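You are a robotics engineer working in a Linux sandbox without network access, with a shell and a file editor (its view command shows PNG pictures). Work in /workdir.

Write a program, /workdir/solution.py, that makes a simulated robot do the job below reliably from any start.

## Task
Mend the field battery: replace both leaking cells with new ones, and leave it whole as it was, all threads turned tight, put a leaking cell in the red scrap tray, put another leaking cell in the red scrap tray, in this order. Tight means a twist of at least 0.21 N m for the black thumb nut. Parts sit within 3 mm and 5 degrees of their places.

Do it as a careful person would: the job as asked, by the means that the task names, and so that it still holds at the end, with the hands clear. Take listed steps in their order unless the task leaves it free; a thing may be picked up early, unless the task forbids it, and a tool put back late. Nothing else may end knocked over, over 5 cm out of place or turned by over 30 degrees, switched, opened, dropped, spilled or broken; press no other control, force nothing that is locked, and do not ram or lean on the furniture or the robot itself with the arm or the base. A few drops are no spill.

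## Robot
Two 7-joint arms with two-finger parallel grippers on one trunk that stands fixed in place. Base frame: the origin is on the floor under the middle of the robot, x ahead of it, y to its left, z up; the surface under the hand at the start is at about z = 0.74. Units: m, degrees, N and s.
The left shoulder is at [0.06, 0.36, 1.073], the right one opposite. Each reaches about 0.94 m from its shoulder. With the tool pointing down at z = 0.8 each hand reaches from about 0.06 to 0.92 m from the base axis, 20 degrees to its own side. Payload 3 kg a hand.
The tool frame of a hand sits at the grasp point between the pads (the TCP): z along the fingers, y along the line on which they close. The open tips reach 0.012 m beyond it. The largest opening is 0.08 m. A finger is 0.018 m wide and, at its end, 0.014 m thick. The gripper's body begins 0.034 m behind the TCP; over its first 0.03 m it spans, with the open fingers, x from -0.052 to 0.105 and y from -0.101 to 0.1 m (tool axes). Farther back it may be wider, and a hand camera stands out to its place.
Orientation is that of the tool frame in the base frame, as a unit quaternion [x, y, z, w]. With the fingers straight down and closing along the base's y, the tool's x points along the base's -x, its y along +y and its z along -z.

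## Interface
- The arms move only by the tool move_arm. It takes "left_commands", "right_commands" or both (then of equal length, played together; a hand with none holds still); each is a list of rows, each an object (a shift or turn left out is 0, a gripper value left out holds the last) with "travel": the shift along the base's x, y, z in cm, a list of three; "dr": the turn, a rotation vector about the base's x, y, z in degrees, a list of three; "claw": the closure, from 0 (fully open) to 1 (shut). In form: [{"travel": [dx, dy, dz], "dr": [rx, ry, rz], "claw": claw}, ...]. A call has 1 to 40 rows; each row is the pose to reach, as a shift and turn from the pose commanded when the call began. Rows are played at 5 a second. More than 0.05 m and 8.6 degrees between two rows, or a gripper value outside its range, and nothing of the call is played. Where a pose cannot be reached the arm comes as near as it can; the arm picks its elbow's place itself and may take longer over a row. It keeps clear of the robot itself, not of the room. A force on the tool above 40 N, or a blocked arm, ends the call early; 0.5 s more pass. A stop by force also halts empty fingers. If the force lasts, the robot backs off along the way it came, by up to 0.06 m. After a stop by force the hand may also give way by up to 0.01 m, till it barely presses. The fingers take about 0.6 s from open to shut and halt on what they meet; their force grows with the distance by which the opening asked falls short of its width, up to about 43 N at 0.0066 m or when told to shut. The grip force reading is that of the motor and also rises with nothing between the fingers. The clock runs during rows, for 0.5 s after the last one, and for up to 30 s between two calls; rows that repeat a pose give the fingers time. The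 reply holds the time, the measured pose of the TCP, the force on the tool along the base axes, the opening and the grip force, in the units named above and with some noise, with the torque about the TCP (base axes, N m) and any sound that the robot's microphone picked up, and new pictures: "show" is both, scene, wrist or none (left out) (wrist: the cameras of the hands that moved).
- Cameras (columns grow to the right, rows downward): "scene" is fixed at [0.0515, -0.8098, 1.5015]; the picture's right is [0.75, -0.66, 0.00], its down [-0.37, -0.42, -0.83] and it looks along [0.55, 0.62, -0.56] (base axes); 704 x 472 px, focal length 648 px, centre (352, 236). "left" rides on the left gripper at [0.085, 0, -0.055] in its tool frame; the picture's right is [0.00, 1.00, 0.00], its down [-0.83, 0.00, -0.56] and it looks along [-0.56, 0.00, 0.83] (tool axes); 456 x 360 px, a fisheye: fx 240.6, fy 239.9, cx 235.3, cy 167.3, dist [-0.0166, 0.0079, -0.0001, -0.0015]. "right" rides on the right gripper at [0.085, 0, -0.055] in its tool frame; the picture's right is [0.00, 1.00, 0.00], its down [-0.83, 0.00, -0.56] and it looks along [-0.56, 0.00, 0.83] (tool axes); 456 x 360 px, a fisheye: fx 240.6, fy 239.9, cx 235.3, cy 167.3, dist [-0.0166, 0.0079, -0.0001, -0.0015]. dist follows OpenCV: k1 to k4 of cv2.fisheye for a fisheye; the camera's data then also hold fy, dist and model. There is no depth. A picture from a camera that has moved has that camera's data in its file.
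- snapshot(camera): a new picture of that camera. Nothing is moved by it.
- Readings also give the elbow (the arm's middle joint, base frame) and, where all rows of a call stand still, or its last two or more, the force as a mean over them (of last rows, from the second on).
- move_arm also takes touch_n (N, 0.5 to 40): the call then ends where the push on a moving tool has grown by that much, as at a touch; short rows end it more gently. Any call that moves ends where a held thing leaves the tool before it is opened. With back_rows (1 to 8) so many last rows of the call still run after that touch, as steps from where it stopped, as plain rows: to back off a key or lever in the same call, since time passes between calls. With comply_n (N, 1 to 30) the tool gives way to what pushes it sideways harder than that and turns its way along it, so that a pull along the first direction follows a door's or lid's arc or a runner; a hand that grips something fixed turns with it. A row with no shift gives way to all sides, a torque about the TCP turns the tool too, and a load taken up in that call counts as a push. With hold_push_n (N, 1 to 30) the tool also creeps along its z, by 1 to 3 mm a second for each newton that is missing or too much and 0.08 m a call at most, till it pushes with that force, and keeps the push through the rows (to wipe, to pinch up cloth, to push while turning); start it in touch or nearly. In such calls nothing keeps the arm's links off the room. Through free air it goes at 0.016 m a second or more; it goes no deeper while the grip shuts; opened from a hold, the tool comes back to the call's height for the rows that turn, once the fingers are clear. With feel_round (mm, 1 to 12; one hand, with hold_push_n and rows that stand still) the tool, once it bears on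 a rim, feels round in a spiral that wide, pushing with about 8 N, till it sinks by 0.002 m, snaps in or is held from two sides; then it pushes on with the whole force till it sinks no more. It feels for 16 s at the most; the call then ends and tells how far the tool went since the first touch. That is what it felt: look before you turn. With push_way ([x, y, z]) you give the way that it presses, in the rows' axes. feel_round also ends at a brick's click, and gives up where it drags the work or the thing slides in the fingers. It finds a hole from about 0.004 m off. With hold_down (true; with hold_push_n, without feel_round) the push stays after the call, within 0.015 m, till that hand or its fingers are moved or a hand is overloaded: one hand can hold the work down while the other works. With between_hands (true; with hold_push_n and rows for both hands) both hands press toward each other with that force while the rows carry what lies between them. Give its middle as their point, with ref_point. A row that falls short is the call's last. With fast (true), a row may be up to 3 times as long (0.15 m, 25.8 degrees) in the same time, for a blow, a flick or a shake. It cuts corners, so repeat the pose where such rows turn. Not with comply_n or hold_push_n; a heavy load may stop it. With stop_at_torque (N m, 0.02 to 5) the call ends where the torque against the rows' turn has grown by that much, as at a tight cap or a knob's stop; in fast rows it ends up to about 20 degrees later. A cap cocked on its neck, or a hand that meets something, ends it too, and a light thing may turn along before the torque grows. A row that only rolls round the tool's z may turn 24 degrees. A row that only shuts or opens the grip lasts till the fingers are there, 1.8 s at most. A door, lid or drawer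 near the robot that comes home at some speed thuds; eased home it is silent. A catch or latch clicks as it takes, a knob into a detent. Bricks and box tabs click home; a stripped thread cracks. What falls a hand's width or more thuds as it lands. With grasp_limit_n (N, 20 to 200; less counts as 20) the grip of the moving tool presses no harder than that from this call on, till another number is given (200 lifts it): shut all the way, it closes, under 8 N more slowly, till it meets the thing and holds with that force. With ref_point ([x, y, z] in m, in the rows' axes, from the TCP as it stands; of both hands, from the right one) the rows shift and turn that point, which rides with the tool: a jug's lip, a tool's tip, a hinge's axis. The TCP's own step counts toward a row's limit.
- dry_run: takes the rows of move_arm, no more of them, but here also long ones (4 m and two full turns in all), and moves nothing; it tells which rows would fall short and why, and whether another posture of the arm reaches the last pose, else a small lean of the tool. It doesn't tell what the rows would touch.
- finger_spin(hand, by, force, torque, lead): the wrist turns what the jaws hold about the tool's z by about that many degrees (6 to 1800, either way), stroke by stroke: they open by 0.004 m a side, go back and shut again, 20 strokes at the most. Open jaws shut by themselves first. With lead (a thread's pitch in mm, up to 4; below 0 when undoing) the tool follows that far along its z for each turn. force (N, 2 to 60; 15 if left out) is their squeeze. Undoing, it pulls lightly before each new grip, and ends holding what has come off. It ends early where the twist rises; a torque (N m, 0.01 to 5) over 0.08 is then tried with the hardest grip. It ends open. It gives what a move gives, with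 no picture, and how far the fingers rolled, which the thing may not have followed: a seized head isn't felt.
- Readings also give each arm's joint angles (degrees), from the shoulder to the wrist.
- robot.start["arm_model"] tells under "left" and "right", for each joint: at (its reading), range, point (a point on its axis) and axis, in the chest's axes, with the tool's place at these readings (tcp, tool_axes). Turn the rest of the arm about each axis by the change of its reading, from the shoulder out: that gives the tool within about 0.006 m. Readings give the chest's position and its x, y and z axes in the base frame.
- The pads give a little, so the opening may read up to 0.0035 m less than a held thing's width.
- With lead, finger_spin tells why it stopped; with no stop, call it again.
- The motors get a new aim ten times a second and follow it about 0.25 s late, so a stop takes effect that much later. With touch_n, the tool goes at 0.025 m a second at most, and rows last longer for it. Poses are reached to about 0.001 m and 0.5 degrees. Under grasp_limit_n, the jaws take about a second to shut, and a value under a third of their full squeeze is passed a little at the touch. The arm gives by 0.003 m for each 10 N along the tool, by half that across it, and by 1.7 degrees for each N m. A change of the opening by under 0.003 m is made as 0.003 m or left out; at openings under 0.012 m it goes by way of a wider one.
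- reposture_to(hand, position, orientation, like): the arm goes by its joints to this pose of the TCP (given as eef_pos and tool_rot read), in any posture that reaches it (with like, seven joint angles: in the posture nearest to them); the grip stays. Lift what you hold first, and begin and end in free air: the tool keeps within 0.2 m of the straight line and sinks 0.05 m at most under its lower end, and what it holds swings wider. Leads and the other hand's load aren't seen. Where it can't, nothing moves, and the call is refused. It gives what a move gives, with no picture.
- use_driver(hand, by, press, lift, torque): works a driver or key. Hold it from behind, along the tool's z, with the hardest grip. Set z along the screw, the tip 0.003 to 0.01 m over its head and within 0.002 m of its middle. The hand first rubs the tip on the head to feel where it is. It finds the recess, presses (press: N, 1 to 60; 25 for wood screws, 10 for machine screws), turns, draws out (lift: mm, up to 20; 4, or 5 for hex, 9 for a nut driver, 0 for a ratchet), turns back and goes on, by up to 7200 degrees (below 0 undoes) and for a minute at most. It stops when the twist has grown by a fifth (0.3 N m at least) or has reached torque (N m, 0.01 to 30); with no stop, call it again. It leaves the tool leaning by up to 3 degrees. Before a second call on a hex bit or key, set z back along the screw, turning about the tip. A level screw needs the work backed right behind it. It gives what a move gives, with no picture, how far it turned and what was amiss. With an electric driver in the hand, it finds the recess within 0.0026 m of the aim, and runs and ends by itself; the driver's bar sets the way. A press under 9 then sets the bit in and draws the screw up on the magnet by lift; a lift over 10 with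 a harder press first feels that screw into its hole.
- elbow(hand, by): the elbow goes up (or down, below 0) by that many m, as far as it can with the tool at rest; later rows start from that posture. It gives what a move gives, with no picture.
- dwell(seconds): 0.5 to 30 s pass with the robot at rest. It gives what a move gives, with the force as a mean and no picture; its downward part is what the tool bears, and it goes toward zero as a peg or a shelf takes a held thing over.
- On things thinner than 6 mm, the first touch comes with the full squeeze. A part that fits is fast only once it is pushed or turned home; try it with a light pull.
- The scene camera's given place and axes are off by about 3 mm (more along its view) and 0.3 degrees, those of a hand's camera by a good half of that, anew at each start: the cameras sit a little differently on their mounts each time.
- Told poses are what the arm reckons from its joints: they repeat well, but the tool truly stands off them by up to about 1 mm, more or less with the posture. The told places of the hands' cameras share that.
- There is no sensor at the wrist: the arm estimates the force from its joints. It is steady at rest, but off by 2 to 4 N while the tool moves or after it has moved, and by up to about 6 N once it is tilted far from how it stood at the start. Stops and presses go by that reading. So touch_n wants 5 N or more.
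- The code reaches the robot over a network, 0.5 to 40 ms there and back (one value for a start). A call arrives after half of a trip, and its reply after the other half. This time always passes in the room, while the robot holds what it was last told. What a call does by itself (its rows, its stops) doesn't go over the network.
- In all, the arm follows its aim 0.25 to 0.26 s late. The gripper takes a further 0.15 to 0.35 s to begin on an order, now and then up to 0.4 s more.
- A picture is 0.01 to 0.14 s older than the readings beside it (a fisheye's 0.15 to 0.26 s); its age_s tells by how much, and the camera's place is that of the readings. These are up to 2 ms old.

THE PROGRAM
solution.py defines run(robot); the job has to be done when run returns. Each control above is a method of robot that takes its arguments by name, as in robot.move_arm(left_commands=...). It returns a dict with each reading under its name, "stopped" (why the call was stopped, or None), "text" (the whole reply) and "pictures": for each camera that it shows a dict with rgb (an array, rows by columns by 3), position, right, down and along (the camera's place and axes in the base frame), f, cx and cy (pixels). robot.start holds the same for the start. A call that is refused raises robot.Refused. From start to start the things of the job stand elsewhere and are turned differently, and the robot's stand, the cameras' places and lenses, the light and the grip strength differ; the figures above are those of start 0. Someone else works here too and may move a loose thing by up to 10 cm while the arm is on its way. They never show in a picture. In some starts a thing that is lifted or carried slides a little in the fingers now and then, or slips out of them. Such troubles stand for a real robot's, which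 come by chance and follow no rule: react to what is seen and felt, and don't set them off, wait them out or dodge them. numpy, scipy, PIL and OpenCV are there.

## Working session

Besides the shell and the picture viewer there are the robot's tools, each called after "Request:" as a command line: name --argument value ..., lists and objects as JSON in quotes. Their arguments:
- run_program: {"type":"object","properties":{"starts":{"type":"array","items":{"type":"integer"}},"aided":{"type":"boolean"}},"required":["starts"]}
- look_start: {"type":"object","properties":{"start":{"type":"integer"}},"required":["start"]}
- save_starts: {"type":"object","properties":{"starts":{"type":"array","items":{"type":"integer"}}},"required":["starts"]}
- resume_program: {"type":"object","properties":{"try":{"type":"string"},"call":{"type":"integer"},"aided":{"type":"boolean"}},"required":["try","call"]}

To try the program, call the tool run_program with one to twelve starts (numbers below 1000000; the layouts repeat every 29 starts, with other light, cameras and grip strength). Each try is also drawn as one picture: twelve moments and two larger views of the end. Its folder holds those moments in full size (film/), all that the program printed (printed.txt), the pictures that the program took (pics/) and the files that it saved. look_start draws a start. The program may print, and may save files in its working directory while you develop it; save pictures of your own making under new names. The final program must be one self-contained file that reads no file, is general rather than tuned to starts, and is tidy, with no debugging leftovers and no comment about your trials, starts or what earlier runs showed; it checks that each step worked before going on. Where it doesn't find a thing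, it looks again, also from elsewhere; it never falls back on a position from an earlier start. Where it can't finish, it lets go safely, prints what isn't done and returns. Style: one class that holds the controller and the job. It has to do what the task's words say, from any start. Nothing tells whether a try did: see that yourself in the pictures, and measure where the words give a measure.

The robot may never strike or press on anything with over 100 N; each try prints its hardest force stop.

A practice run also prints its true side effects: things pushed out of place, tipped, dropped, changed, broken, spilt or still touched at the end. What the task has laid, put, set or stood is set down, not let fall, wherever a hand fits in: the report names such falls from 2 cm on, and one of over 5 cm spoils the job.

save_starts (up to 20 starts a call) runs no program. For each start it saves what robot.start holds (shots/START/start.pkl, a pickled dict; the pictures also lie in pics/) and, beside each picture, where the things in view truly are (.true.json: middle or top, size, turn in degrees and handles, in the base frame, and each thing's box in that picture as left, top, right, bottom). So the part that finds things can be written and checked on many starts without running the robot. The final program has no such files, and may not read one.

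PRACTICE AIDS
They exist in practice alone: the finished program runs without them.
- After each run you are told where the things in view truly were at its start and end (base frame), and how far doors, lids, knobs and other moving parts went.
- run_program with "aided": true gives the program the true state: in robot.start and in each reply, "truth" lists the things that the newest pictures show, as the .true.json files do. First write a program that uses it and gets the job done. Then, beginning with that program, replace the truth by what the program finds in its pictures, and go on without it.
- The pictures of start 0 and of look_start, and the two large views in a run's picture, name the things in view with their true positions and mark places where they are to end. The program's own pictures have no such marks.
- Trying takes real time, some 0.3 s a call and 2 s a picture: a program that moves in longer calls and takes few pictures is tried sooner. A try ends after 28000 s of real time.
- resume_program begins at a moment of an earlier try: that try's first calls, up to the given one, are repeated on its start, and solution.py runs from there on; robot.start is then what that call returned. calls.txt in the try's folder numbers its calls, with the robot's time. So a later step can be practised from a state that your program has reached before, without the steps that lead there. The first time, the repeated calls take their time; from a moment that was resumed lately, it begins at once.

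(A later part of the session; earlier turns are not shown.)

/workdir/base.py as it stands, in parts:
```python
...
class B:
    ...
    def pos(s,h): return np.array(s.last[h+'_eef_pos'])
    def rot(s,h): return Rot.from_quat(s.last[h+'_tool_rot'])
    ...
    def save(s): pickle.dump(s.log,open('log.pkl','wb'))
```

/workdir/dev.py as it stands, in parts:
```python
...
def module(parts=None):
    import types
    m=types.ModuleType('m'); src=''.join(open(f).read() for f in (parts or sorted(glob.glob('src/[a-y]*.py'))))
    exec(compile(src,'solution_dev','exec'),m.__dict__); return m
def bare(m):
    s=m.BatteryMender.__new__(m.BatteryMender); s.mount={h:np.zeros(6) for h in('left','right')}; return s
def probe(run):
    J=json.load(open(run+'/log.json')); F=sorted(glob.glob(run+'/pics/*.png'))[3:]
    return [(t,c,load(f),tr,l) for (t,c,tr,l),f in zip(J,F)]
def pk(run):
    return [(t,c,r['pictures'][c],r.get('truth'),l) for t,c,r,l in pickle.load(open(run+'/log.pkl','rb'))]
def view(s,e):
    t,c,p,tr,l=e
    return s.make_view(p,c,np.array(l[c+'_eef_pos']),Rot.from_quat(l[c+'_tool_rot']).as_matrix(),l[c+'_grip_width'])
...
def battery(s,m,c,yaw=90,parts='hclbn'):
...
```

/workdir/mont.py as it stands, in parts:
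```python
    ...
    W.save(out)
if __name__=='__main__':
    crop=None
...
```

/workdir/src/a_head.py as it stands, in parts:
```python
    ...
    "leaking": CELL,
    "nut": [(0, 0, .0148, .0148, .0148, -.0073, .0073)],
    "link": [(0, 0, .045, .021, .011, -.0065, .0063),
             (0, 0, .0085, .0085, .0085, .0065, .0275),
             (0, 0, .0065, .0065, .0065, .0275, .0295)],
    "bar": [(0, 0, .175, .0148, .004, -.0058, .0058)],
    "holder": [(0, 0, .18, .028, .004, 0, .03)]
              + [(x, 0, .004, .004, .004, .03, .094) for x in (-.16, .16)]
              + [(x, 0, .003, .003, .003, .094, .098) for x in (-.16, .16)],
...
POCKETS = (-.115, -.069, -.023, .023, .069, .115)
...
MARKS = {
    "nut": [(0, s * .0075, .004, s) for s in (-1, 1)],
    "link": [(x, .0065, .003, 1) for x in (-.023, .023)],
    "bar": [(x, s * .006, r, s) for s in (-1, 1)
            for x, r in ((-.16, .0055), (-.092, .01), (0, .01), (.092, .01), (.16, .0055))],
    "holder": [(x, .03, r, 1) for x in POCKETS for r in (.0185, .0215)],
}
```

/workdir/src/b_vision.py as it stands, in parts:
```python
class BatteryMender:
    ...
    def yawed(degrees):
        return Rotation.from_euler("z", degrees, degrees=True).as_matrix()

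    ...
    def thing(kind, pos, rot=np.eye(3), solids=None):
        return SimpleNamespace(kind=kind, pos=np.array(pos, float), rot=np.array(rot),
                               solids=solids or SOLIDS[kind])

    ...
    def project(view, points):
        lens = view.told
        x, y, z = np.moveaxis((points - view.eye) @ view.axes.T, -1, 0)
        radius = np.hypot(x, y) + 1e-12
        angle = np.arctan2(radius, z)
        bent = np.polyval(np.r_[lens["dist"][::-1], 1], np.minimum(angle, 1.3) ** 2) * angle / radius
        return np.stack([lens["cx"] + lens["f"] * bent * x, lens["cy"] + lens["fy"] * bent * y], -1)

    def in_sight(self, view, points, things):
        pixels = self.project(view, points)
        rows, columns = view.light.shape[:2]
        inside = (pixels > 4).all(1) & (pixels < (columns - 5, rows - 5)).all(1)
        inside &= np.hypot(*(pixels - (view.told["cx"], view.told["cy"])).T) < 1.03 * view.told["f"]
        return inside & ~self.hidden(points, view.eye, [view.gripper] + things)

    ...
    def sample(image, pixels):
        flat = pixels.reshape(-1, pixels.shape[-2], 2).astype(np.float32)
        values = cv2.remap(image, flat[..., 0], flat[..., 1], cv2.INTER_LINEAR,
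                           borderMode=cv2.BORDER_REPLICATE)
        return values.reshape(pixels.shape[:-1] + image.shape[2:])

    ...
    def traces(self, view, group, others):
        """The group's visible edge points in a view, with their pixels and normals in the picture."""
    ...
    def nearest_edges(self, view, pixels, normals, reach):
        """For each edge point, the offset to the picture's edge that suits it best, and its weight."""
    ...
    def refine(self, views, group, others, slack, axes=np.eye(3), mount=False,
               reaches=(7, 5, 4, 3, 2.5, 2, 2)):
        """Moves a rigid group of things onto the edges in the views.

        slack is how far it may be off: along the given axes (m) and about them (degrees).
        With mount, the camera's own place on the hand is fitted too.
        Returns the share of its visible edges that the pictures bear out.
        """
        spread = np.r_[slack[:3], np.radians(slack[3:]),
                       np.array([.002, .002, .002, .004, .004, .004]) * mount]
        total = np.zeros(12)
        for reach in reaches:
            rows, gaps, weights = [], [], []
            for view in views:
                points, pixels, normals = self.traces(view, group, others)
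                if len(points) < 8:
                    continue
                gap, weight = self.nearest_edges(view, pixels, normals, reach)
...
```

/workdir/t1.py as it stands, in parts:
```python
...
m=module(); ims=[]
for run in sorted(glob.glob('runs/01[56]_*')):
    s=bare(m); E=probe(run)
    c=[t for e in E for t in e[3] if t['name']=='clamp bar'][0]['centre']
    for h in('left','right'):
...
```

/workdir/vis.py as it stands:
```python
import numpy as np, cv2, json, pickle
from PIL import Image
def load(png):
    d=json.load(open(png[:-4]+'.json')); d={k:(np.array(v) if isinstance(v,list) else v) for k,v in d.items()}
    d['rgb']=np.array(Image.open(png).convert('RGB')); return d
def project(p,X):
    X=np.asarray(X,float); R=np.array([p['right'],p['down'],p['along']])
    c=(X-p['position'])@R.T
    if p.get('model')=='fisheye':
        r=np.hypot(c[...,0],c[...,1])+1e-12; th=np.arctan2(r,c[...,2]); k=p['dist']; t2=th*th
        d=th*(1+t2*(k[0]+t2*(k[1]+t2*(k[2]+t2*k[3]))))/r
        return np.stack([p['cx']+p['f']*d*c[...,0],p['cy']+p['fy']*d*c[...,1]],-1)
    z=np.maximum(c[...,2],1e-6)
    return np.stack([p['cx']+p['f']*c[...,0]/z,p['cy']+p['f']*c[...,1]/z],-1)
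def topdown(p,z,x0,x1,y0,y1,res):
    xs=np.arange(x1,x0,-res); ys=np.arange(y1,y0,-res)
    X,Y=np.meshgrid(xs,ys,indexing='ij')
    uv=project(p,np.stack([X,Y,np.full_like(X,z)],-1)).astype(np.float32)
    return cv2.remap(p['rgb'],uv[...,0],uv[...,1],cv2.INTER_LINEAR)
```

View /workdir/v/a.png

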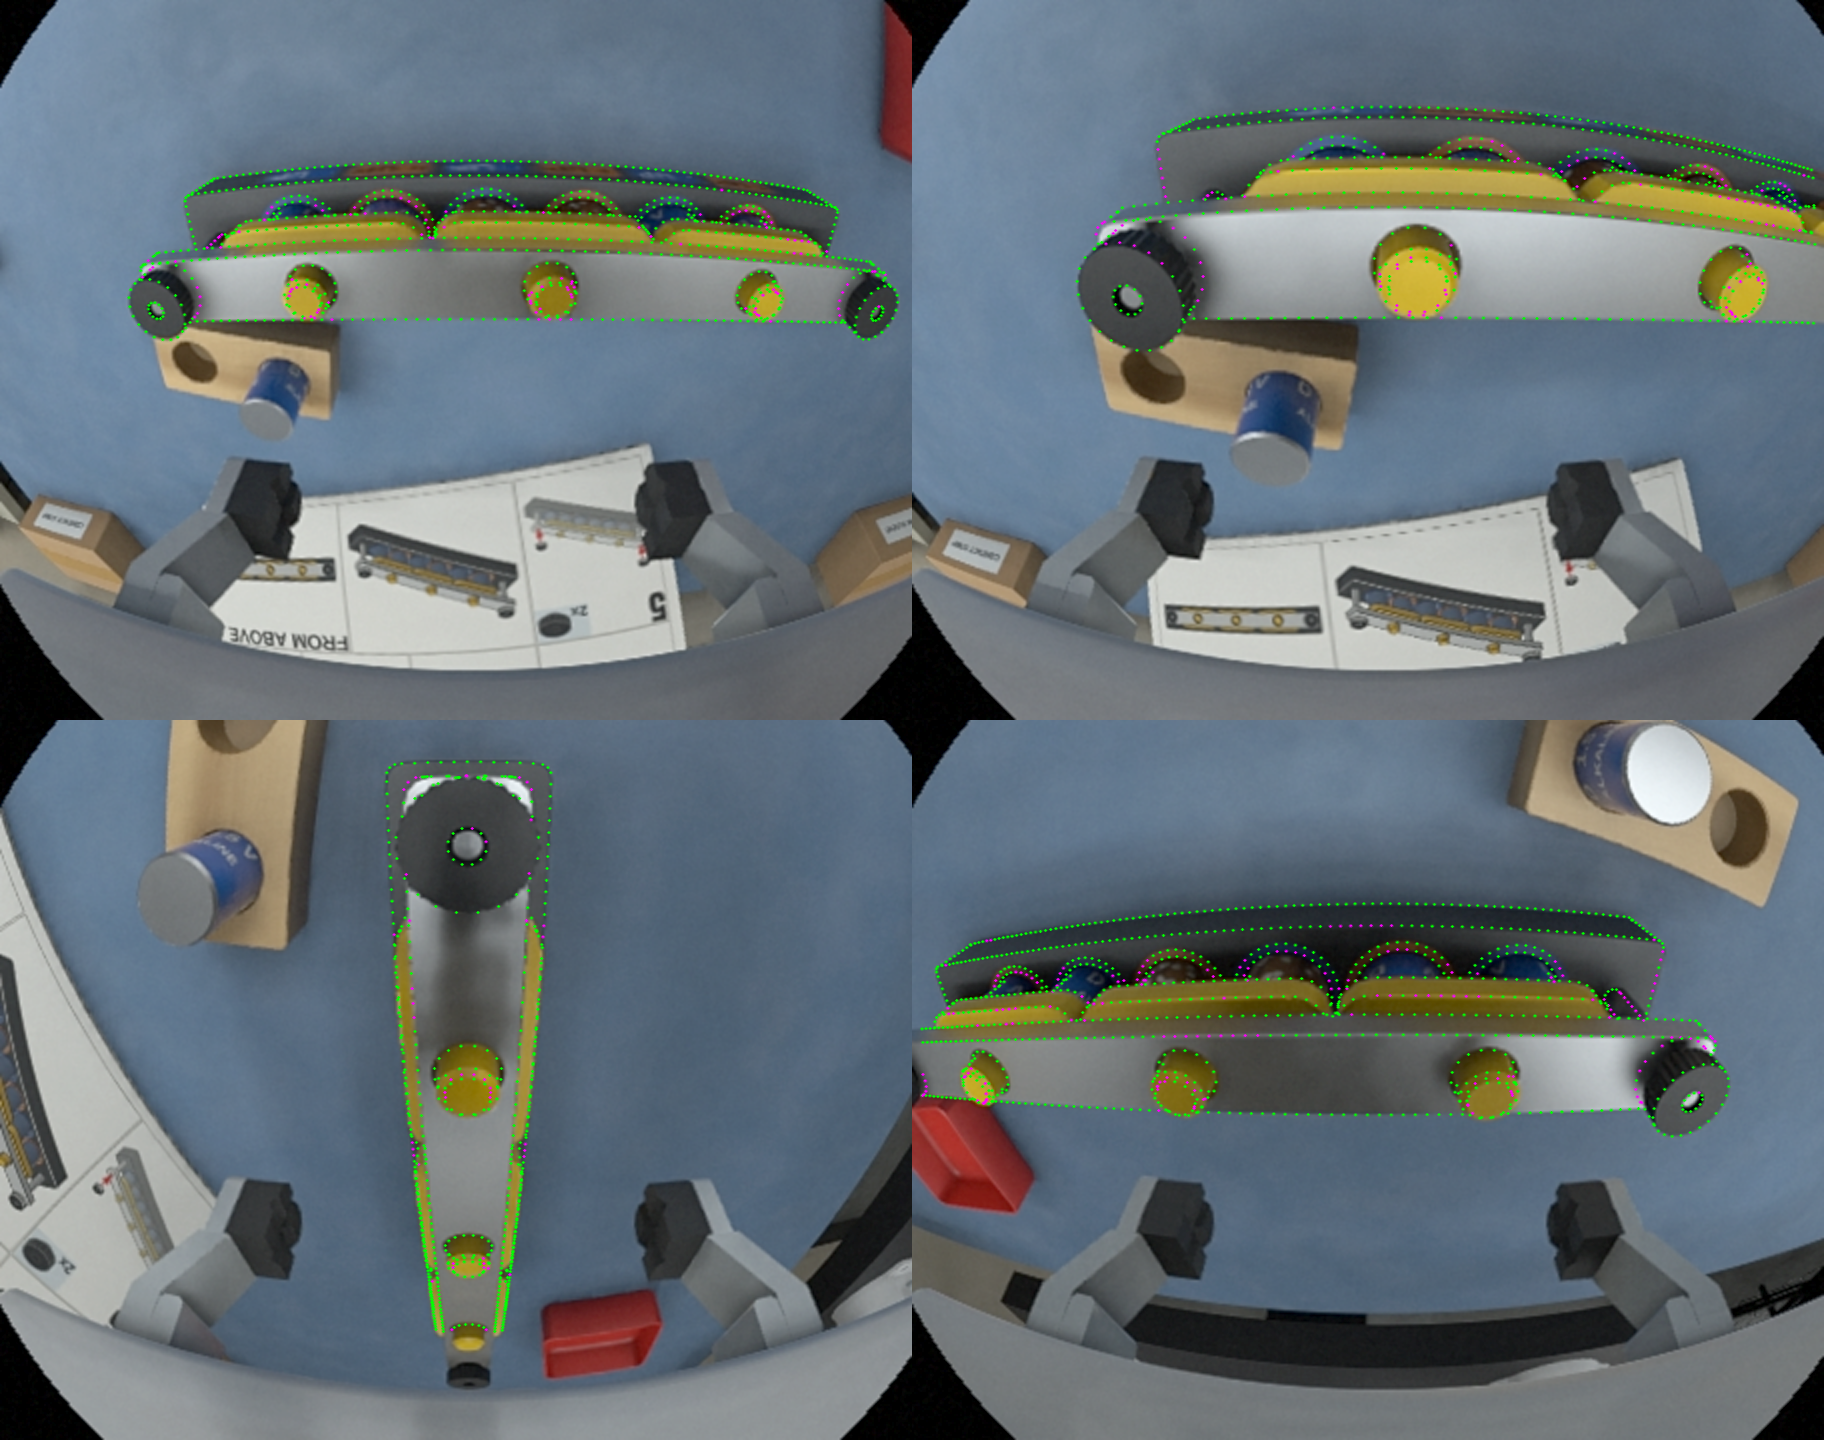

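```bash
cd /workdir && cat > t2.py <<'E'
from dev import *
import sys,collections
m=module()
def stats(s,v,g,others,acc):
    P,px,n=s.traces(v,g,others)
    if len(P)<5: return
    gap,w=s.nearest_edges(v,px,n,2.5)
    slope=np.stack([((s.project(v,P+1e-5*e)-px)*n).sum(1)/1e-5 for e in np.eye(3)],1)
    for t in g:
        L=(P-t.pos)@t.rot
        rings=[(('s',i,k),so,so[k]) for i,so in enumerate(t.solids) for k in(5,6)]+[(('m',r,z),(x,0,r,r,r),z) for x,z,r,_ in m.MARKS.get(t.kind,())]
        for lab,so,z in rings:
            d=L[:,:2]-so[:2]; q=np.abs(d)-(so[2]-so[4],so[3]-so[4]); qq=np.maximum(q,0); dist=np.linalg.norm(qq,axis=1)
            sel=(np.abs(dist-so[4])<1e-6)&(np.abs(L[:,2]-z)<1e-6)
            if not sel.any(): continue
            out=np.c_[qq[sel]*np.sign(d[sel])/dist[sel,None],np.zeros(sel.sum())]; ox=out*[1,0,0]; oy=out*[0,1,0]
            if so[2]==so[4]: A=np.c_[(slope[sel]*(out@t.rot.T)).sum(1),np.zeros((sel.sum(),2))]
            else:
                corner=(qq[sel]>1e-6).all(1)
                A=np.c_[(slope[sel]*(oy@t.rot.T)).sum(1),(slope[sel]*(ox@t.rot.T)).sum(1),(slope[sel]*(out@t.rot.T)).sum(1)*corner*(1-np.abs(out).sum(1))]
            acc[(t.kind,)+lab].append(np.c_[A,slope[sel]@t.rot[:,2],gap[sel],w[sel]])
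def report(acc):
    for k in sorted(acc,key=str):
        D=np.concatenate(acc[k]); A=D[:,:4]*1e-3; b=D[:,4]; x=np.zeros(4)
        for it in range(6):
            w=D[:,5]/(1+((b-A@x)/.8)**2)**2
            x=np.linalg.solve(A.T*w@A+np.eye(4)*10,A.T*w@b)
        print(k,len(D),'w %.2f'%D[:,5].mean(),'db,da,dcorner,dz',np.round(x,2),'mad %.2f'%np.median(np.abs(b-A@x)))
if __name__=='__main__':
  acc=collections.defaultdict(list); M=[]
  for run in sorted(glob.glob('runs/01[56]_*')):
    s=bare(m); E=probe(run)
    c=[t for e in E for t in e[3] if t['name']=='clamp bar'][0]['centre']
    for h in('left','right'):
        V=[view(s,e) for e in E if e[0]=='cal' and e[1]==h]
        B=battery(s,m,c)
        q=s.refine(V,B,[],np.array([.003,.003,0,0,0,2]),mount=True,reaches=(8,5,3,2.5,2))
        M.append(np.r_[s.mount[h][:3]*1000,np.degrees(s.mount[h][3:]),(B[0].pos[:2]-c[:2])*1000,q])
        for v in V:
            b=battery(s,m,c); s.refine([v],b,[],np.array([.003,.003,0,0,0,2]),reaches=(4,3,2)); stats(s,v,b,[],acc)
  print(np.round(np.mean(M,0),2),np.round(np.std(M,0),2)); report(acc)
E
sed -i 's/lens\["cx"\] + lens/lens["cx"] - .5 + lens/; s/lens\["cy"\] + lens/lens["cy"] - .5 + lens/' src/b_vision.py; python3 t2.py
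```

```text
[-0.59  0.41 -0.8   0.06  0.47  0.02 -0.27  0.13  0.85] [1.28 0.9  1.72 0.1  0.12 0.22 0.57 0.53 0.02]
('bar', 'm', 0.01, 0.006) 2758 w 1.00 db,da,dcorner,dz [0.32 0.   0.   0.42] mad 0.31
('bar', 's', 0, 5) 5724 w 0.91 db,da,dcorner,dz [-0.03 -0.18  0.63 -0.06] mad 0.33
('bar', 's', 0, 6) 13439 w 0.99 db,da,dcorner,dz [ 0.16 -0.26  1.76 -0.19] mad 0.32
('holder', 'm', 0.0185, 0.03) 4334 w 0.99 db,da,dcorner,dz [-0.12  0.    0.    2.13] mad 0.45
('holder', 'm', 0.0215, 0.03) 5350 w 0.99 db,da,dcorner,dz [1.17 0.   0.   2.09] mad 0.23
('holder', 's', 0, 5) 6480 w 0.99 db,da,dcorner,dz [0.11 0.02 0.84 1.53] mad 0.21
('holder', 's', 0, 6) 11238 w 0.97 db,da,dcorner,dz [ 0.08 -0.    1.08  1.56] mad 0.27
('holder', 's', 1, 5) 197 w 0.97 db,da,dcorner,dz [0.5  0.   0.   0.13] mad 0.74
('holder', 's', 2, 5) 197 w 0.89 db,da,dcorner,dz [0.1  0.   0.   0.01] mad 1.24
('link', 's', 0, 5) 5021 w 1.00 db,da,dcorner,dz [0.27 0.06 0.91 0.19] mad 0.34
('link', 's', 0, 6) 7544 w 0.98 db,da,dcorner,dz [0.22 0.25 1.04 0.01] mad 0.36
('link', 's', 1, 6) 3292 w 0.99 db,da,dcorner,dz [ 0.02  0.    0.   -0.5 ] mad 0.45
('link', 's', 2, 5) 1928 w 0.92 db,da,dcorner,dz [0.13 0.   0.   1.25] mad 1.04
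('link', 's', 2, 6) 2918 w 0.94 db,da,dcorner,dz [ 0.23  0.    0.   -0.18] mad 0.56
('nut', 'm', 0.004, 0.0075) 1440 w 0.95 db,da,dcorner,dz [0.21 0.   0.   0.08] mad 0.28
('nut', 's', 0, 5) 1354 w 0.81 db,da,dcorner,dz [-0.26  0.    0.   -0.04] mad 1.25
('nut', 's', 0, 6) 2592 w 0.98 db,da,dcorner,dz [-0.38  0.    0.    0.18] mad 0.34
```

```bash
cd /workdir && python3 - <<'E'
s=open('src/a_head.py').read()
s=s.replace('(0, 0, .0148, .0148, .0148, -.0073, .0073)','(0, 0, .0145, .0145, .0145, -.0073, .0075)')
s=s.replace('.045, .021, .011, -.0065, .0063','.045, .021, .012, -.0065, .0063').replace('.0065, .0275)','.0065, .027)').replace('.0065, .0065, .0065, .0275','.0067, .0067, .0067, .029')
s=s.replace('.175, .0148, .004,','.175, .0148, .006,').replace('.18, .028, .004, 0, .03)','.18, .028, .005, .0005, .0315)').replace('.004, .004, .004, .03,','.004, .004, .004, .032,')
s=s.replace('(x, .03, r, 1) for x in POCKETS for r in (.0185, .0215)','(x, .032, r, 1) for x in POCKETS for r in (.0185, .0225)').replace('(-.092, .01), (0, .01), (.092, .01)','(-.092, .0103), (0, .0103), (.092, .0103)')
open('src/a_head.py','w').write(s)
E
python3 t2.py; python3 - <<'E'
import json,glob,numpy as np,pickle
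from scipy.spatial.transform import Rotation as R
for k in (0,1,2,3,4,5):
    S=pickle.load(open(f'/workdir/shots/{k}/start.pkl','rb'))
    for h in('left','right'):
        p=S['pictures'][h]; T=R.from_quat(S[h+'_tool_rot'])
        print(k,h,np.round(T.inv().apply(p['position']-np.array(S[h+'_eef_pos'])),4),np.round(T.inv().apply(p['along']),3),p['f'],p['fy'],p['cx'],p['cy'],p['dist'],p['rgb'].shape)
E
```

```text
[-0.49  0.45 -0.53  0.07  0.38  0.02 -0.22  0.17  0.89] [1.29 0.91 1.73 0.1  0.12 0.23 0.58 0.54 0.02]
('bar', 'm', 0.0103, 0.006) 2855 w 1.00 db,da,dcorner,dz [0.04 0.   0.   0.35] mad 0.31
('bar', 's', 0, 5) 5631 w 0.92 db,da,dcorner,dz [ 0.02 -0.09  0.15  0.1 ] mad 0.33
('bar', 's', 0, 6) 13410 w 0.99 db,da,dcorner,dz [ 0.15 -0.1   1.   -0.19] mad 0.31
('holder', 'm', 0.0185, 0.032) 4132 w 0.99 db,da,dcorner,dz [-0.04  0.    0.    0.69] mad 0.41
('holder', 'm', 0.0225, 0.032) 5537 w 0.99 db,da,dcorner,dz [0.14 0.   0.   0.25] mad 0.21
('holder', 's', 0, 5) 6459 w 0.99 db,da,dcorner,dz [ 0.02 -0.01  0.64  1.38] mad 0.20
('holder', 's', 0, 6) 11237 w 0.97 db,da,dcorner,dz [ 0.03 -0.2   0.37  0.38] mad 0.27
('holder', 's', 1, 5) 193 w 0.99 db,da,dcorner,dz [ 0.81  0.    0.   -0.25] mad 0.76
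('holder', 's', 2, 5) 195 w 0.90 db,da,dcorner,dz [0.11 0.   0.   0.09] mad 1.51
('link', 's', 0, 5) 4920 w 1.00 db,da,dcorner,dz [0.25 0.17 0.29 0.27] mad 0.32
('link', 's', 0, 6) 7290 w 0.98 db,da,dcorner,dz [0.21 0.49 0.54 0.05] mad 0.34
('link', 's', 1, 6) 3396 w 0.99 db,da,dcorner,dz [ 0.04  0.    0.   -0.13] mad 0.41
('link', 's', 2, 5) 2924 w 0.95 db,da,dcorner,dz [0.05 0.   0.   0.19] mad 0.54
('link', 's', 2, 6) 2924 w 0.95 db,da,dcorner,dz [ 0.05  0.    0.   -0.28] mad 0.55
('nut', 'm', 0.004, 0.0075) 1440 w 0.95 db,da,dcorner,dz [ 0.22  0.    0.   -0.03] mad 0.26
('nut', 's', 0, 5) 1354 w 0.83 db,da,dcorner,dz [-0.2   0.    0.    0.13] mad 1.23
('nut', 's', 0, 6) 2592 w 0.97 db,da,dcorner,dz [-0.12  0.    0.   -0.1 ] mad 0.29
0 left [ 0.0854 -0.0005 -0.0551] [-0.561  0.001  0.828] 240.6 239.9 235.3 167.3 [-0.0166  0.0079 -0.0001 -0.0015] (360, 456, 3)
0 right [ 0.0854  0.0003 -0.0549] [-0.561  0.001  0.828] 240.6 239.9 235.3 167.3 [-0.0166  0.0079 -0.0001 -0.0015] (360, 456, 3)
1 left [ 0.0853 -0.0004 -0.0552] [-0.562 -0.     0.828] 240.6 239.9 235.3 167.3 [-0.0166  0.0079 -0.0001 -0.0015] (360, 456, 3)
1 right [ 0.0857 -0.0001 -0.055 ] [-0.562  0.     0.827] 240.6 239.9 235.3 167.3 [-0.0166  0.0079 -0.0001 -0.0015] (360, 456, 3)
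2 left [ 0.0853  0.0003 -0.0549] [-0.562  0.002  0.827] 240.6 239.9 235.3 167.3 [-0.0166  0.0079 -0.0001 -0.0015] (360, 456, 3)
2 right [ 0.0846 -0.0001 -0.0546] [-0.563  0.002  0.827] 240.6 239.9 235.3 167.3 [-0.0166  0.0079 -0.0001 -0.0015] (360, 456, 3)
3 left [ 0.0851 -0.0002 -0.0552] [-0.563 -0.     0.827] 240.6 239.9 235.3 167.3 [-0.0166  0.0079 -0.0001 -0.0015] (360, 456, 3)
3 right [ 0.0851 -0.0005 -0.0548] [-0.563  0.001  0.826] 240.6 239.9 235.3 167.3 [-0.0166  0.0079 -0.0001 -0.0015] (360, 456, 3)
4 left [ 0.0849  0.0005 -0.0553] [-0.561 -0.001  0.828] 240.6 239.9 235.3 167.3 [-0.0166  0.0079 -0.0001 -0.0015] (360, 456, 3)
4 right [ 0.0845  0.0002 -0.0552] [-0.562 -0.001  0.827] 240.6 239.9 235.3 167.3 [-0.0166  0.0079 -0.0001 -0.0015] (360, 456, 3)
5 left [ 0.0851 -0.0001 -0.055 ] [-0.562 -0.002  0.827] 240.6 239.9 235.3 167.3 [-0.0166  0.0079 -0.0001 -0.0015] (360, 456, 3)
5 right [ 0.0851  0.0001 -0.055 ] [-0.562 -0.001  0.827] 240.6 239.9 235.3 167.3 [-0.0166  0.0079 -0.0001 -0.0015] (360, 456, 3)
```

```bash
cd /workdir && python3 - <<'E'
s=open('src/a_head.py').read()
s=s.replace('.045, .021, .012, -.0065, .0063','.0452, .0212, .0125, -.0063, .0063')
s=s.replace('.175, .0148, .006,','.175, .0149, .007,').replace('.18, .028, .005, .0005, .0315)','.18, .028, .006, .002, .032)').replace('(x, .032, r, 1)','(x, .0324, r, 1)').replace('s * .0075, .004,','s * .0075, .0042,')
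open('src/a_head.py','w').write(s)
E
python3 t2.py; sed -i 's/.002, .002, .002, .004, .004, .004/.002, .002, .002, .0004, .0004, .0004/' src/b_vision.py; python3 t2.py; sed -i 's/.002, .002, .002, .0004, .0004, .0004/.002, .002, .002, .004, .004, .004/' src/b_vision.py
```

```text
[-0.18  0.45 -0.43  0.07  0.25  0.02 -0.09  0.16  0.89] [1.29 0.9  1.72 0.1  0.12 0.21 0.58 0.53 0.02]
('bar', 'm', 0.0103, 0.006) 2879 w 1.00 db,da,dcorner,dz [0.05 0.   0.   0.46] mad 0.30
('bar', 's', 0, 5) 5608 w 0.92 db,da,dcorner,dz [ 0.02 -0.02 -0.    0.31] mad 0.33
('bar', 's', 0, 6) 13415 w 0.99 db,da,dcorner,dz [ 0.09 -0.04  0.37 -0.23] mad 0.31
('holder', 'm', 0.0185, 0.0324) 4103 w 0.99 db,da,dcorner,dz [-0.07  0.    0.    0.47] mad 0.41
('holder', 'm', 0.0225, 0.0324) 5502 w 0.99 db,da,dcorner,dz [ 0.09  0.    0.   -0.02] mad 0.21
('holder', 's', 0, 5) 6424 w 0.99 db,da,dcorner,dz [ 0.03 -0.04  0.34  0.73] mad 0.20
('holder', 's', 0, 6) 11101 w 0.97 db,da,dcorner,dz [ 0.01 -0.32 -0.23  0.17] mad 0.28
('holder', 's', 1, 5) 192 w 0.99 db,da,dcorner,dz [ 0.88  0.    0.   -0.25] mad 0.66
('holder', 's', 2, 5) 194 w 0.90 db,da,dcorner,dz [0.22 0.   0.   0.05] mad 1.42
('link', 's', 0, 5) 4918 w 1.00 db,da,dcorner,dz [0.13 0.02 0.14 0.34] mad 0.31
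('link', 's', 0, 6) 7306 w 0.98 db,da,dcorner,dz [0.06 0.45 0.42 0.04] mad 0.34
('link', 's', 1, 6) 3398 w 0.99 db,da,dcorner,dz [ 0.04  0.    0.   -0.05] mad 0.41
('link', 's', 2, 5) 2928 w 0.96 db,da,dcorner,dz [0.06 0.   0.   0.23] mad 0.52
('link', 's', 2, 6) 2926 w 0.95 db,da,dcorner,dz [ 0.06  0.    0.   -0.25] mad 0.53
('nut', 'm', 0.0042, 0.0075) 1440 w 0.94 db,da,dcorner,dz [ 0.05  0.    0.   -0.03] mad 0.24
('nut', 's', 0, 5) 1357 w 0.82 db,da,dcorner,dz [-0.16  0.    0.    0.14] mad 1.24
('nut', 's', 0, 6) 2592 w 0.98 db,da,dcorner,dz [-0.11  0.    0.   -0.1 ] mad 0.27
[ 0.44  0.24 -0.19  0.    0.01  0.   -0.06  0.16  0.88] [1.29 1.07 1.71 0.01 0.01 0.01 0.42 0.54 0.02]
('bar', 'm', 0.0103, 0.006) 2910 w 1.00 db,da,dcorner,dz [0.06 0.   0.   0.46] mad 0.36
('bar', 's', 0, 5) 5611 w 0.92 db,da,dcorner,dz [ 0.06 -0.03  0.02  0.24] mad 0.33
('bar', 's', 0, 6) 13468 w 0.99 db,da,dcorner,dz [ 0.13 -0.02  0.36 -0.35] mad 0.31
('holder', 'm', 0.0185, 0.0324) 4119 w 0.99 db,da,dcorner,dz [-0.15  0.    0.    0.43] mad 0.42
('holder', 'm', 0.0225, 0.0324) 5536 w 0.99 db,da,dcorner,dz [ 0.01  0.    0.   -0.06] mad 0.21
('holder', 's', 0, 5) 6435 w 0.99 db,da,dcorner,dz [-0.23 -0.17  0.29  0.45] mad 0.22
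('holder', 's', 0, 6) 11115 w 0.97 db,da,dcorner,dz [-0.01 -0.4  -0.05  0.37] mad 0.29
('holder', 's', 1, 5) 194 w 0.98 db,da,dcorner,dz [ 0.91  0.    0.   -0.16] mad 0.60
('holder', 's', 2, 5) 196 w 0.88 db,da,dcorner,dz [0.29 0.   0.   0.06] mad 1.35
('link', 's', 0, 5) 4925 w 1.00 db,da,dcorner,dz [0.1  0.   0.12 0.18] mad 0.32
('link', 's', 0, 6) 7360 w 0.98 db,da,dcorner,dz [0.12 0.44 0.29 0.1 ] mad 0.35
('link', 's', 1, 6) 3408 w 0.99 db,da,dcorner,dz [ 0.04  0.    0.   -0.07] mad 0.43
('link', 's', 2, 5) 2934 w 0.96 db,da,dcorner,dz [0.09 0.   0.   0.19] mad 0.52
('link', 's', 2, 6) 2932 w 0.95 db,da,dcorner,dz [ 0.08  0.    0.   -0.28] mad 0.52
('nut', 'm', 0.0042, 0.0075) 1440 w 0.94 db,da,dcorner,dz [ 0.04  0.    0.   -0.09] mad 0.26
('nut', 's', 0, 5) 1366 w 0.81 db,da,dcorner,dz [-0.13  0.    0.    0.14] mad 1.24
('nut', 's', 0, 6) 2592 w 0.98 db,da,dcorner,dz [-0.09  0.    0.   -0.15] mad 0.31
```

```bash
cd /workdir && sed -i 's/.18, .028, .006, .002, .032)/.18, .028, .006, .003, .0324)/' src/a_head.py && cat > t3.py <<'E'
from dev import *
import collections
m=module(); S=collections.defaultdict(list); TB=[]
def table(s,v):
    g=np.stack(np.meshgrid(np.arange(.35,.8,.01),np.arange(-.6,.6,.01),[.74]),-1).reshape(-1,3)
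    g=g[s.in_sight(v,g,[])]; return np.median(s.sample(v.light,s.project(v,g)),0),g
def side(t,z0,z1,r,eye):
    a=np.random.rand(150)*6.283; z=z0+(z1-z0)*np.random.rand(150); n=np.c_[np.cos(a),np.sin(a),0*a]@t.rot.T
    P=t.pos+n*r+z[:,None]*t.rot[:,2]; e=eye-P; e/=np.linalg.norm(e,axis=1)[:,None]
    return P[(n*e).sum(1)>.3]
def face(t,z,a,b,hole=0,disc=False):
    L=np.c_[(np.random.rand(60)*2-1)*a,(np.random.rand(60)*2-1)*b,np.full(60,z)]
    r=np.hypot(L[:,0],L[:,1]); L=L[(r>hole)&((r<a)|(not disc))]
    return L@t.rot.T+t.pos
for run in sorted(glob.glob('runs/01[56]_*')):
    s=bare(m); E=probe(run)
    c=[t for e in E for t in e[3] if t['name']=='clamp bar'][0]['centre']
    for h in('left','right'):
        V=[view(s,e) for e in E if e[0]=='cal' and e[1]==h]; B=battery(s,m,c)
        s.refine(V,B,[],np.array([.003,.003,0,0,0,2]),mount=True,reaches=(8,4,2.5))
        for e in E:
            if e[1]!=h or e[0] not in('survey','cal','hover'): continue
            v=view(s,e); tb,g=table(s,v); TB.append((run[-7:],h,e[0],np.round(np.exp(tb)-12)))
            X=[s.thing('new',t['centre'],m.FLIP if t['tilt']>90 else np.eye(3)) for t in e[3] if t['name']=='blue dry cell' and abs(t['centre'][1]-c[1])+abs(t['centre'][0]-c[0])*3>.14]
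            T=[s.thing('tray',t['centre'],s.yawed(t['yaw'])) for t in e[3] if t['name']=='red scrap tray']
            def add(n,P):
                P=P[s.in_sight(v,P,B+X+T)] if len(P) else P
                if len(P): S[n].append(s.sample(v.light,s.project(v,P))-tb)
            add('table',g[(g[:,0]<c[0]-.23)&(g[:,0]>c[0]-.33)][::5])
            add('table_near',g[(abs(g[:,0]-c[0]+.05)<.01)&(abs(g[:,1]-c[1])<.12)])
            for t in X:
                add('blue',side(t,-.02 if t.rot[2,2]>0 else -.025,.003,.0163,v.eye)); 
                if t.rot[2,2]>0: add('orange',side(t,.014,.026,.0163,v.eye))
                add('celltop',face(t,.0305*t.rot[2,2],.013,.013,disc=True))
            for t in T: add('red',face(t,.0201,.03,.03))
            for t in B:
                if t.kind=='nut': add('nut',face(t,.0076,.013,.013,.006,True))
                if t.kind=='link': add('yellow',face(t,.0296,.005,.005)); add('yellow',np.c_[np.linspace(-.03,.03,20),np.full(20,.0213),np.zeros(20)]@t.rot.T+t.pos)
                if t.kind=='bar': P=face(t,.0061,.07,.012,.025); add('bar',P)
                if t.kind=='holder': add('holder',np.c_[np.linspace(-.17,.17,40),np.full(40,.025),np.full(40,.0325)]@t.rot.T+t.pos)
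for run in('008','009','010'):
    s=bare(m)
    for e in pk(f'runs/{run}_start2'):
        if e[1]!='right': continue
        v=view(s,e); tb,g=table(s,v)
        for t in e[3]:
            if t['name']=='leaking cell' and t['foot_top_z'][0]<.742:
                t=s.thing('new',t['centre']); P=side(t,-.025,.025,.0163,v.eye); P=P[s.in_sight(v,P,[t])] if len(P) else P
                if len(P): S['brown'].append(s.sample(v.light,s.project(v,P))-tb)
pickle.dump(dict(S),open('v/col.pkl','wb'))
print([(a,b[0],d.tolist()) for a,b,c,d in TB if c=='survey']); print([d.tolist() for a,b,c,d in TB[:12]])
im=np.full((900,1500,3),255,np.uint8)
col=dict(table=(150,200,255),table_near=(0,200,200),blue=(0,0,255),orange=(255,128,0),celltop=(200,0,200),red=(255,0,0),nut=(0,0,0),yellow=(220,200,0),bar=(130,130,130),holder=(0,120,0),brown=(120,60,20))
for k in col:
    D=np.concatenate(S[k]); D=D[np.random.permutation(len(D))[:2500]]; a=D[:,0]-D[:,1]; b=D[:,2]-D[:,1]; l=D.mean(1)
    print(k,len(D),'a',np.round(np.percentile(a,[3,20,50,80,97]),2),'b',np.round(np.percentile(b,[3,20,50,80,97]),2),'l',np.round(np.percentile(l,[3,20,50,80,97]),2))
    for x,y,z in zip(a,b,l):
        cv2.circle(im,(int(300+x*220),int(300-y*220)),1,col[k],-1); cv2.circle(im,(int(1000+(x-y)*200),int(450-z*250)),1,col[k],-1)
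Image.fromarray(im).save('v/a.png')
E
python3 t3.py
```

```text
[('_start0', 'l', [61.0, 69.0, 76.0]), ('_start0', 'r', [69.0, 81.0, 94.0]), ('_start1', 'l', [60.0, 74.0, 85.0]), ('_start1', 'r', [74.0, 88.0, 99.0]), ('_start3', 'l', [63.0, 75.0, 85.0]), ('_start3', 'r', [72.0, 81.0, 91.0]), ('_start4', 'l', [70.0, 83.0, 91.0]), ('_start4', 'r', [82.0, 102.0, 119.0]), ('start10', 'l', [77.0, 89.0, 101.0]), ('start10', 'r', [71.0, 82.0, 93.0]), ('start11', 'l', [93.0, 108.0, 124.0]), ('start11', 'r', [90.0, 108.0, 128.0]), ('start12', 'l', [77.0, 93.0, 106.0]), ('start12', 'r', [69.0, 80.0, 91.0]), ('_start5', 'l', [62.0, 76.0, 94.0]), ('_start5', 'r', [76.0, 93.0, 113.0]), ('_start6', 'l', [77.0, 96.0, 112.0]), ('_start6', 'r', [68.0, 84.0, 97.0]), ('_start7', 'l', [55.0, 74.0, 92.0]), ('_start7', 'r', [79.0, 89.0, 95.0]), ('_start8', 'l', [59.0, 68.0, 80.0]), ('_start8', 'r', [60.0, 71.0, 82.0]), ('_start9', 'l', [69.0, 81.0, 97.0]), ('_start9', 'r', [80.0, 95.0, 115.0])]
[[61.0, 69.0, 76.0], [65.0, 67.0, 71.0], [65.0, 66.0, 70.0], [63.0, 72.0, 78.0], [55.0, 61.0, 67.0], [69.0, 81.0, 94.0], [73.0, 85.0, 94.0], [72.0, 87.0, 95.0], [62.0, 77.0, 89.0], [68.0, 83.0, 97.0], [70.0, 83.0, 96.0], [60.0, 74.0, 85.0]]
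table 2500 a [-0.08 -0.05 -0.03 -0.01  0.01] b [-0.02 -0.    0.01  0.03  0.04] l [-0.27 -0.14 -0.03  0.09  0.22]
table_near 2500 a [-0.07 -0.04 -0.01  0.01  0.03] b [-0.02 -0.    0.01  0.03  0.05] l [-0.28 -0.18 -0.1  -0.02  0.07]
blue 2500 a [-0.57 -0.4  -0.19  0.    0.2 ] b [-0.08  0.13  0.26  0.37  0.44] l [-0.91 -0.7  -0.52 -0.32 -0.05]
orange 2500 a [0.24 0.42 0.54 0.64 0.7 ] b [-0.9  -0.66 -0.44 -0.25 -0.1 ] l [-0.83 -0.57 -0.4  -0.22  0.03]
celltop 2500 a [0.07 0.12 0.15 0.18 0.21] b [-0.22 -0.17 -0.15 -0.12 -0.08] l [-0.35  0.03  0.19  0.71  0.94]
red 730 a [0.71 0.92 1.25 1.42 1.54] b [-0.32 -0.28 -0.24 -0.2  -0.17] l [-0.72 -0.4  -0.23 -0.02  0.28]
nut 2500 a [0.04 0.11 0.14 0.18 0.21] b [-0.2  -0.17 -0.15 -0.12 -0.04] l [-0.99 -0.81 -0.59 -0.45 -0.16]
yellow 2500 a [0.26 0.32 0.36 0.39 0.43] b [-1.85 -1.6  -1.37 -0.91 -0.62] l [-0.67 -0.43  0.    0.25  0.49]
bar 2500 a [0.09 0.13 0.16 0.18 0.21] b [-0.23 -0.19 -0.16 -0.15 -0.12] l [-0.55  0.03  0.37  0.62  0.84]
holder 2500 a [0.05 0.1  0.13 0.17 0.33] b [-0.28 -0.15 -0.13 -0.1   0.01] l [-0.75 -0.52 -0.4  -0.25 -0.12]
brown 1517 a [0.18 0.29 0.4  0.49 0.62] b [-0.76 -0.47 -0.36 -0.25 -0.1 ] l [-0.99 -0.8  -0.6  -0.34 -0.  ]
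```

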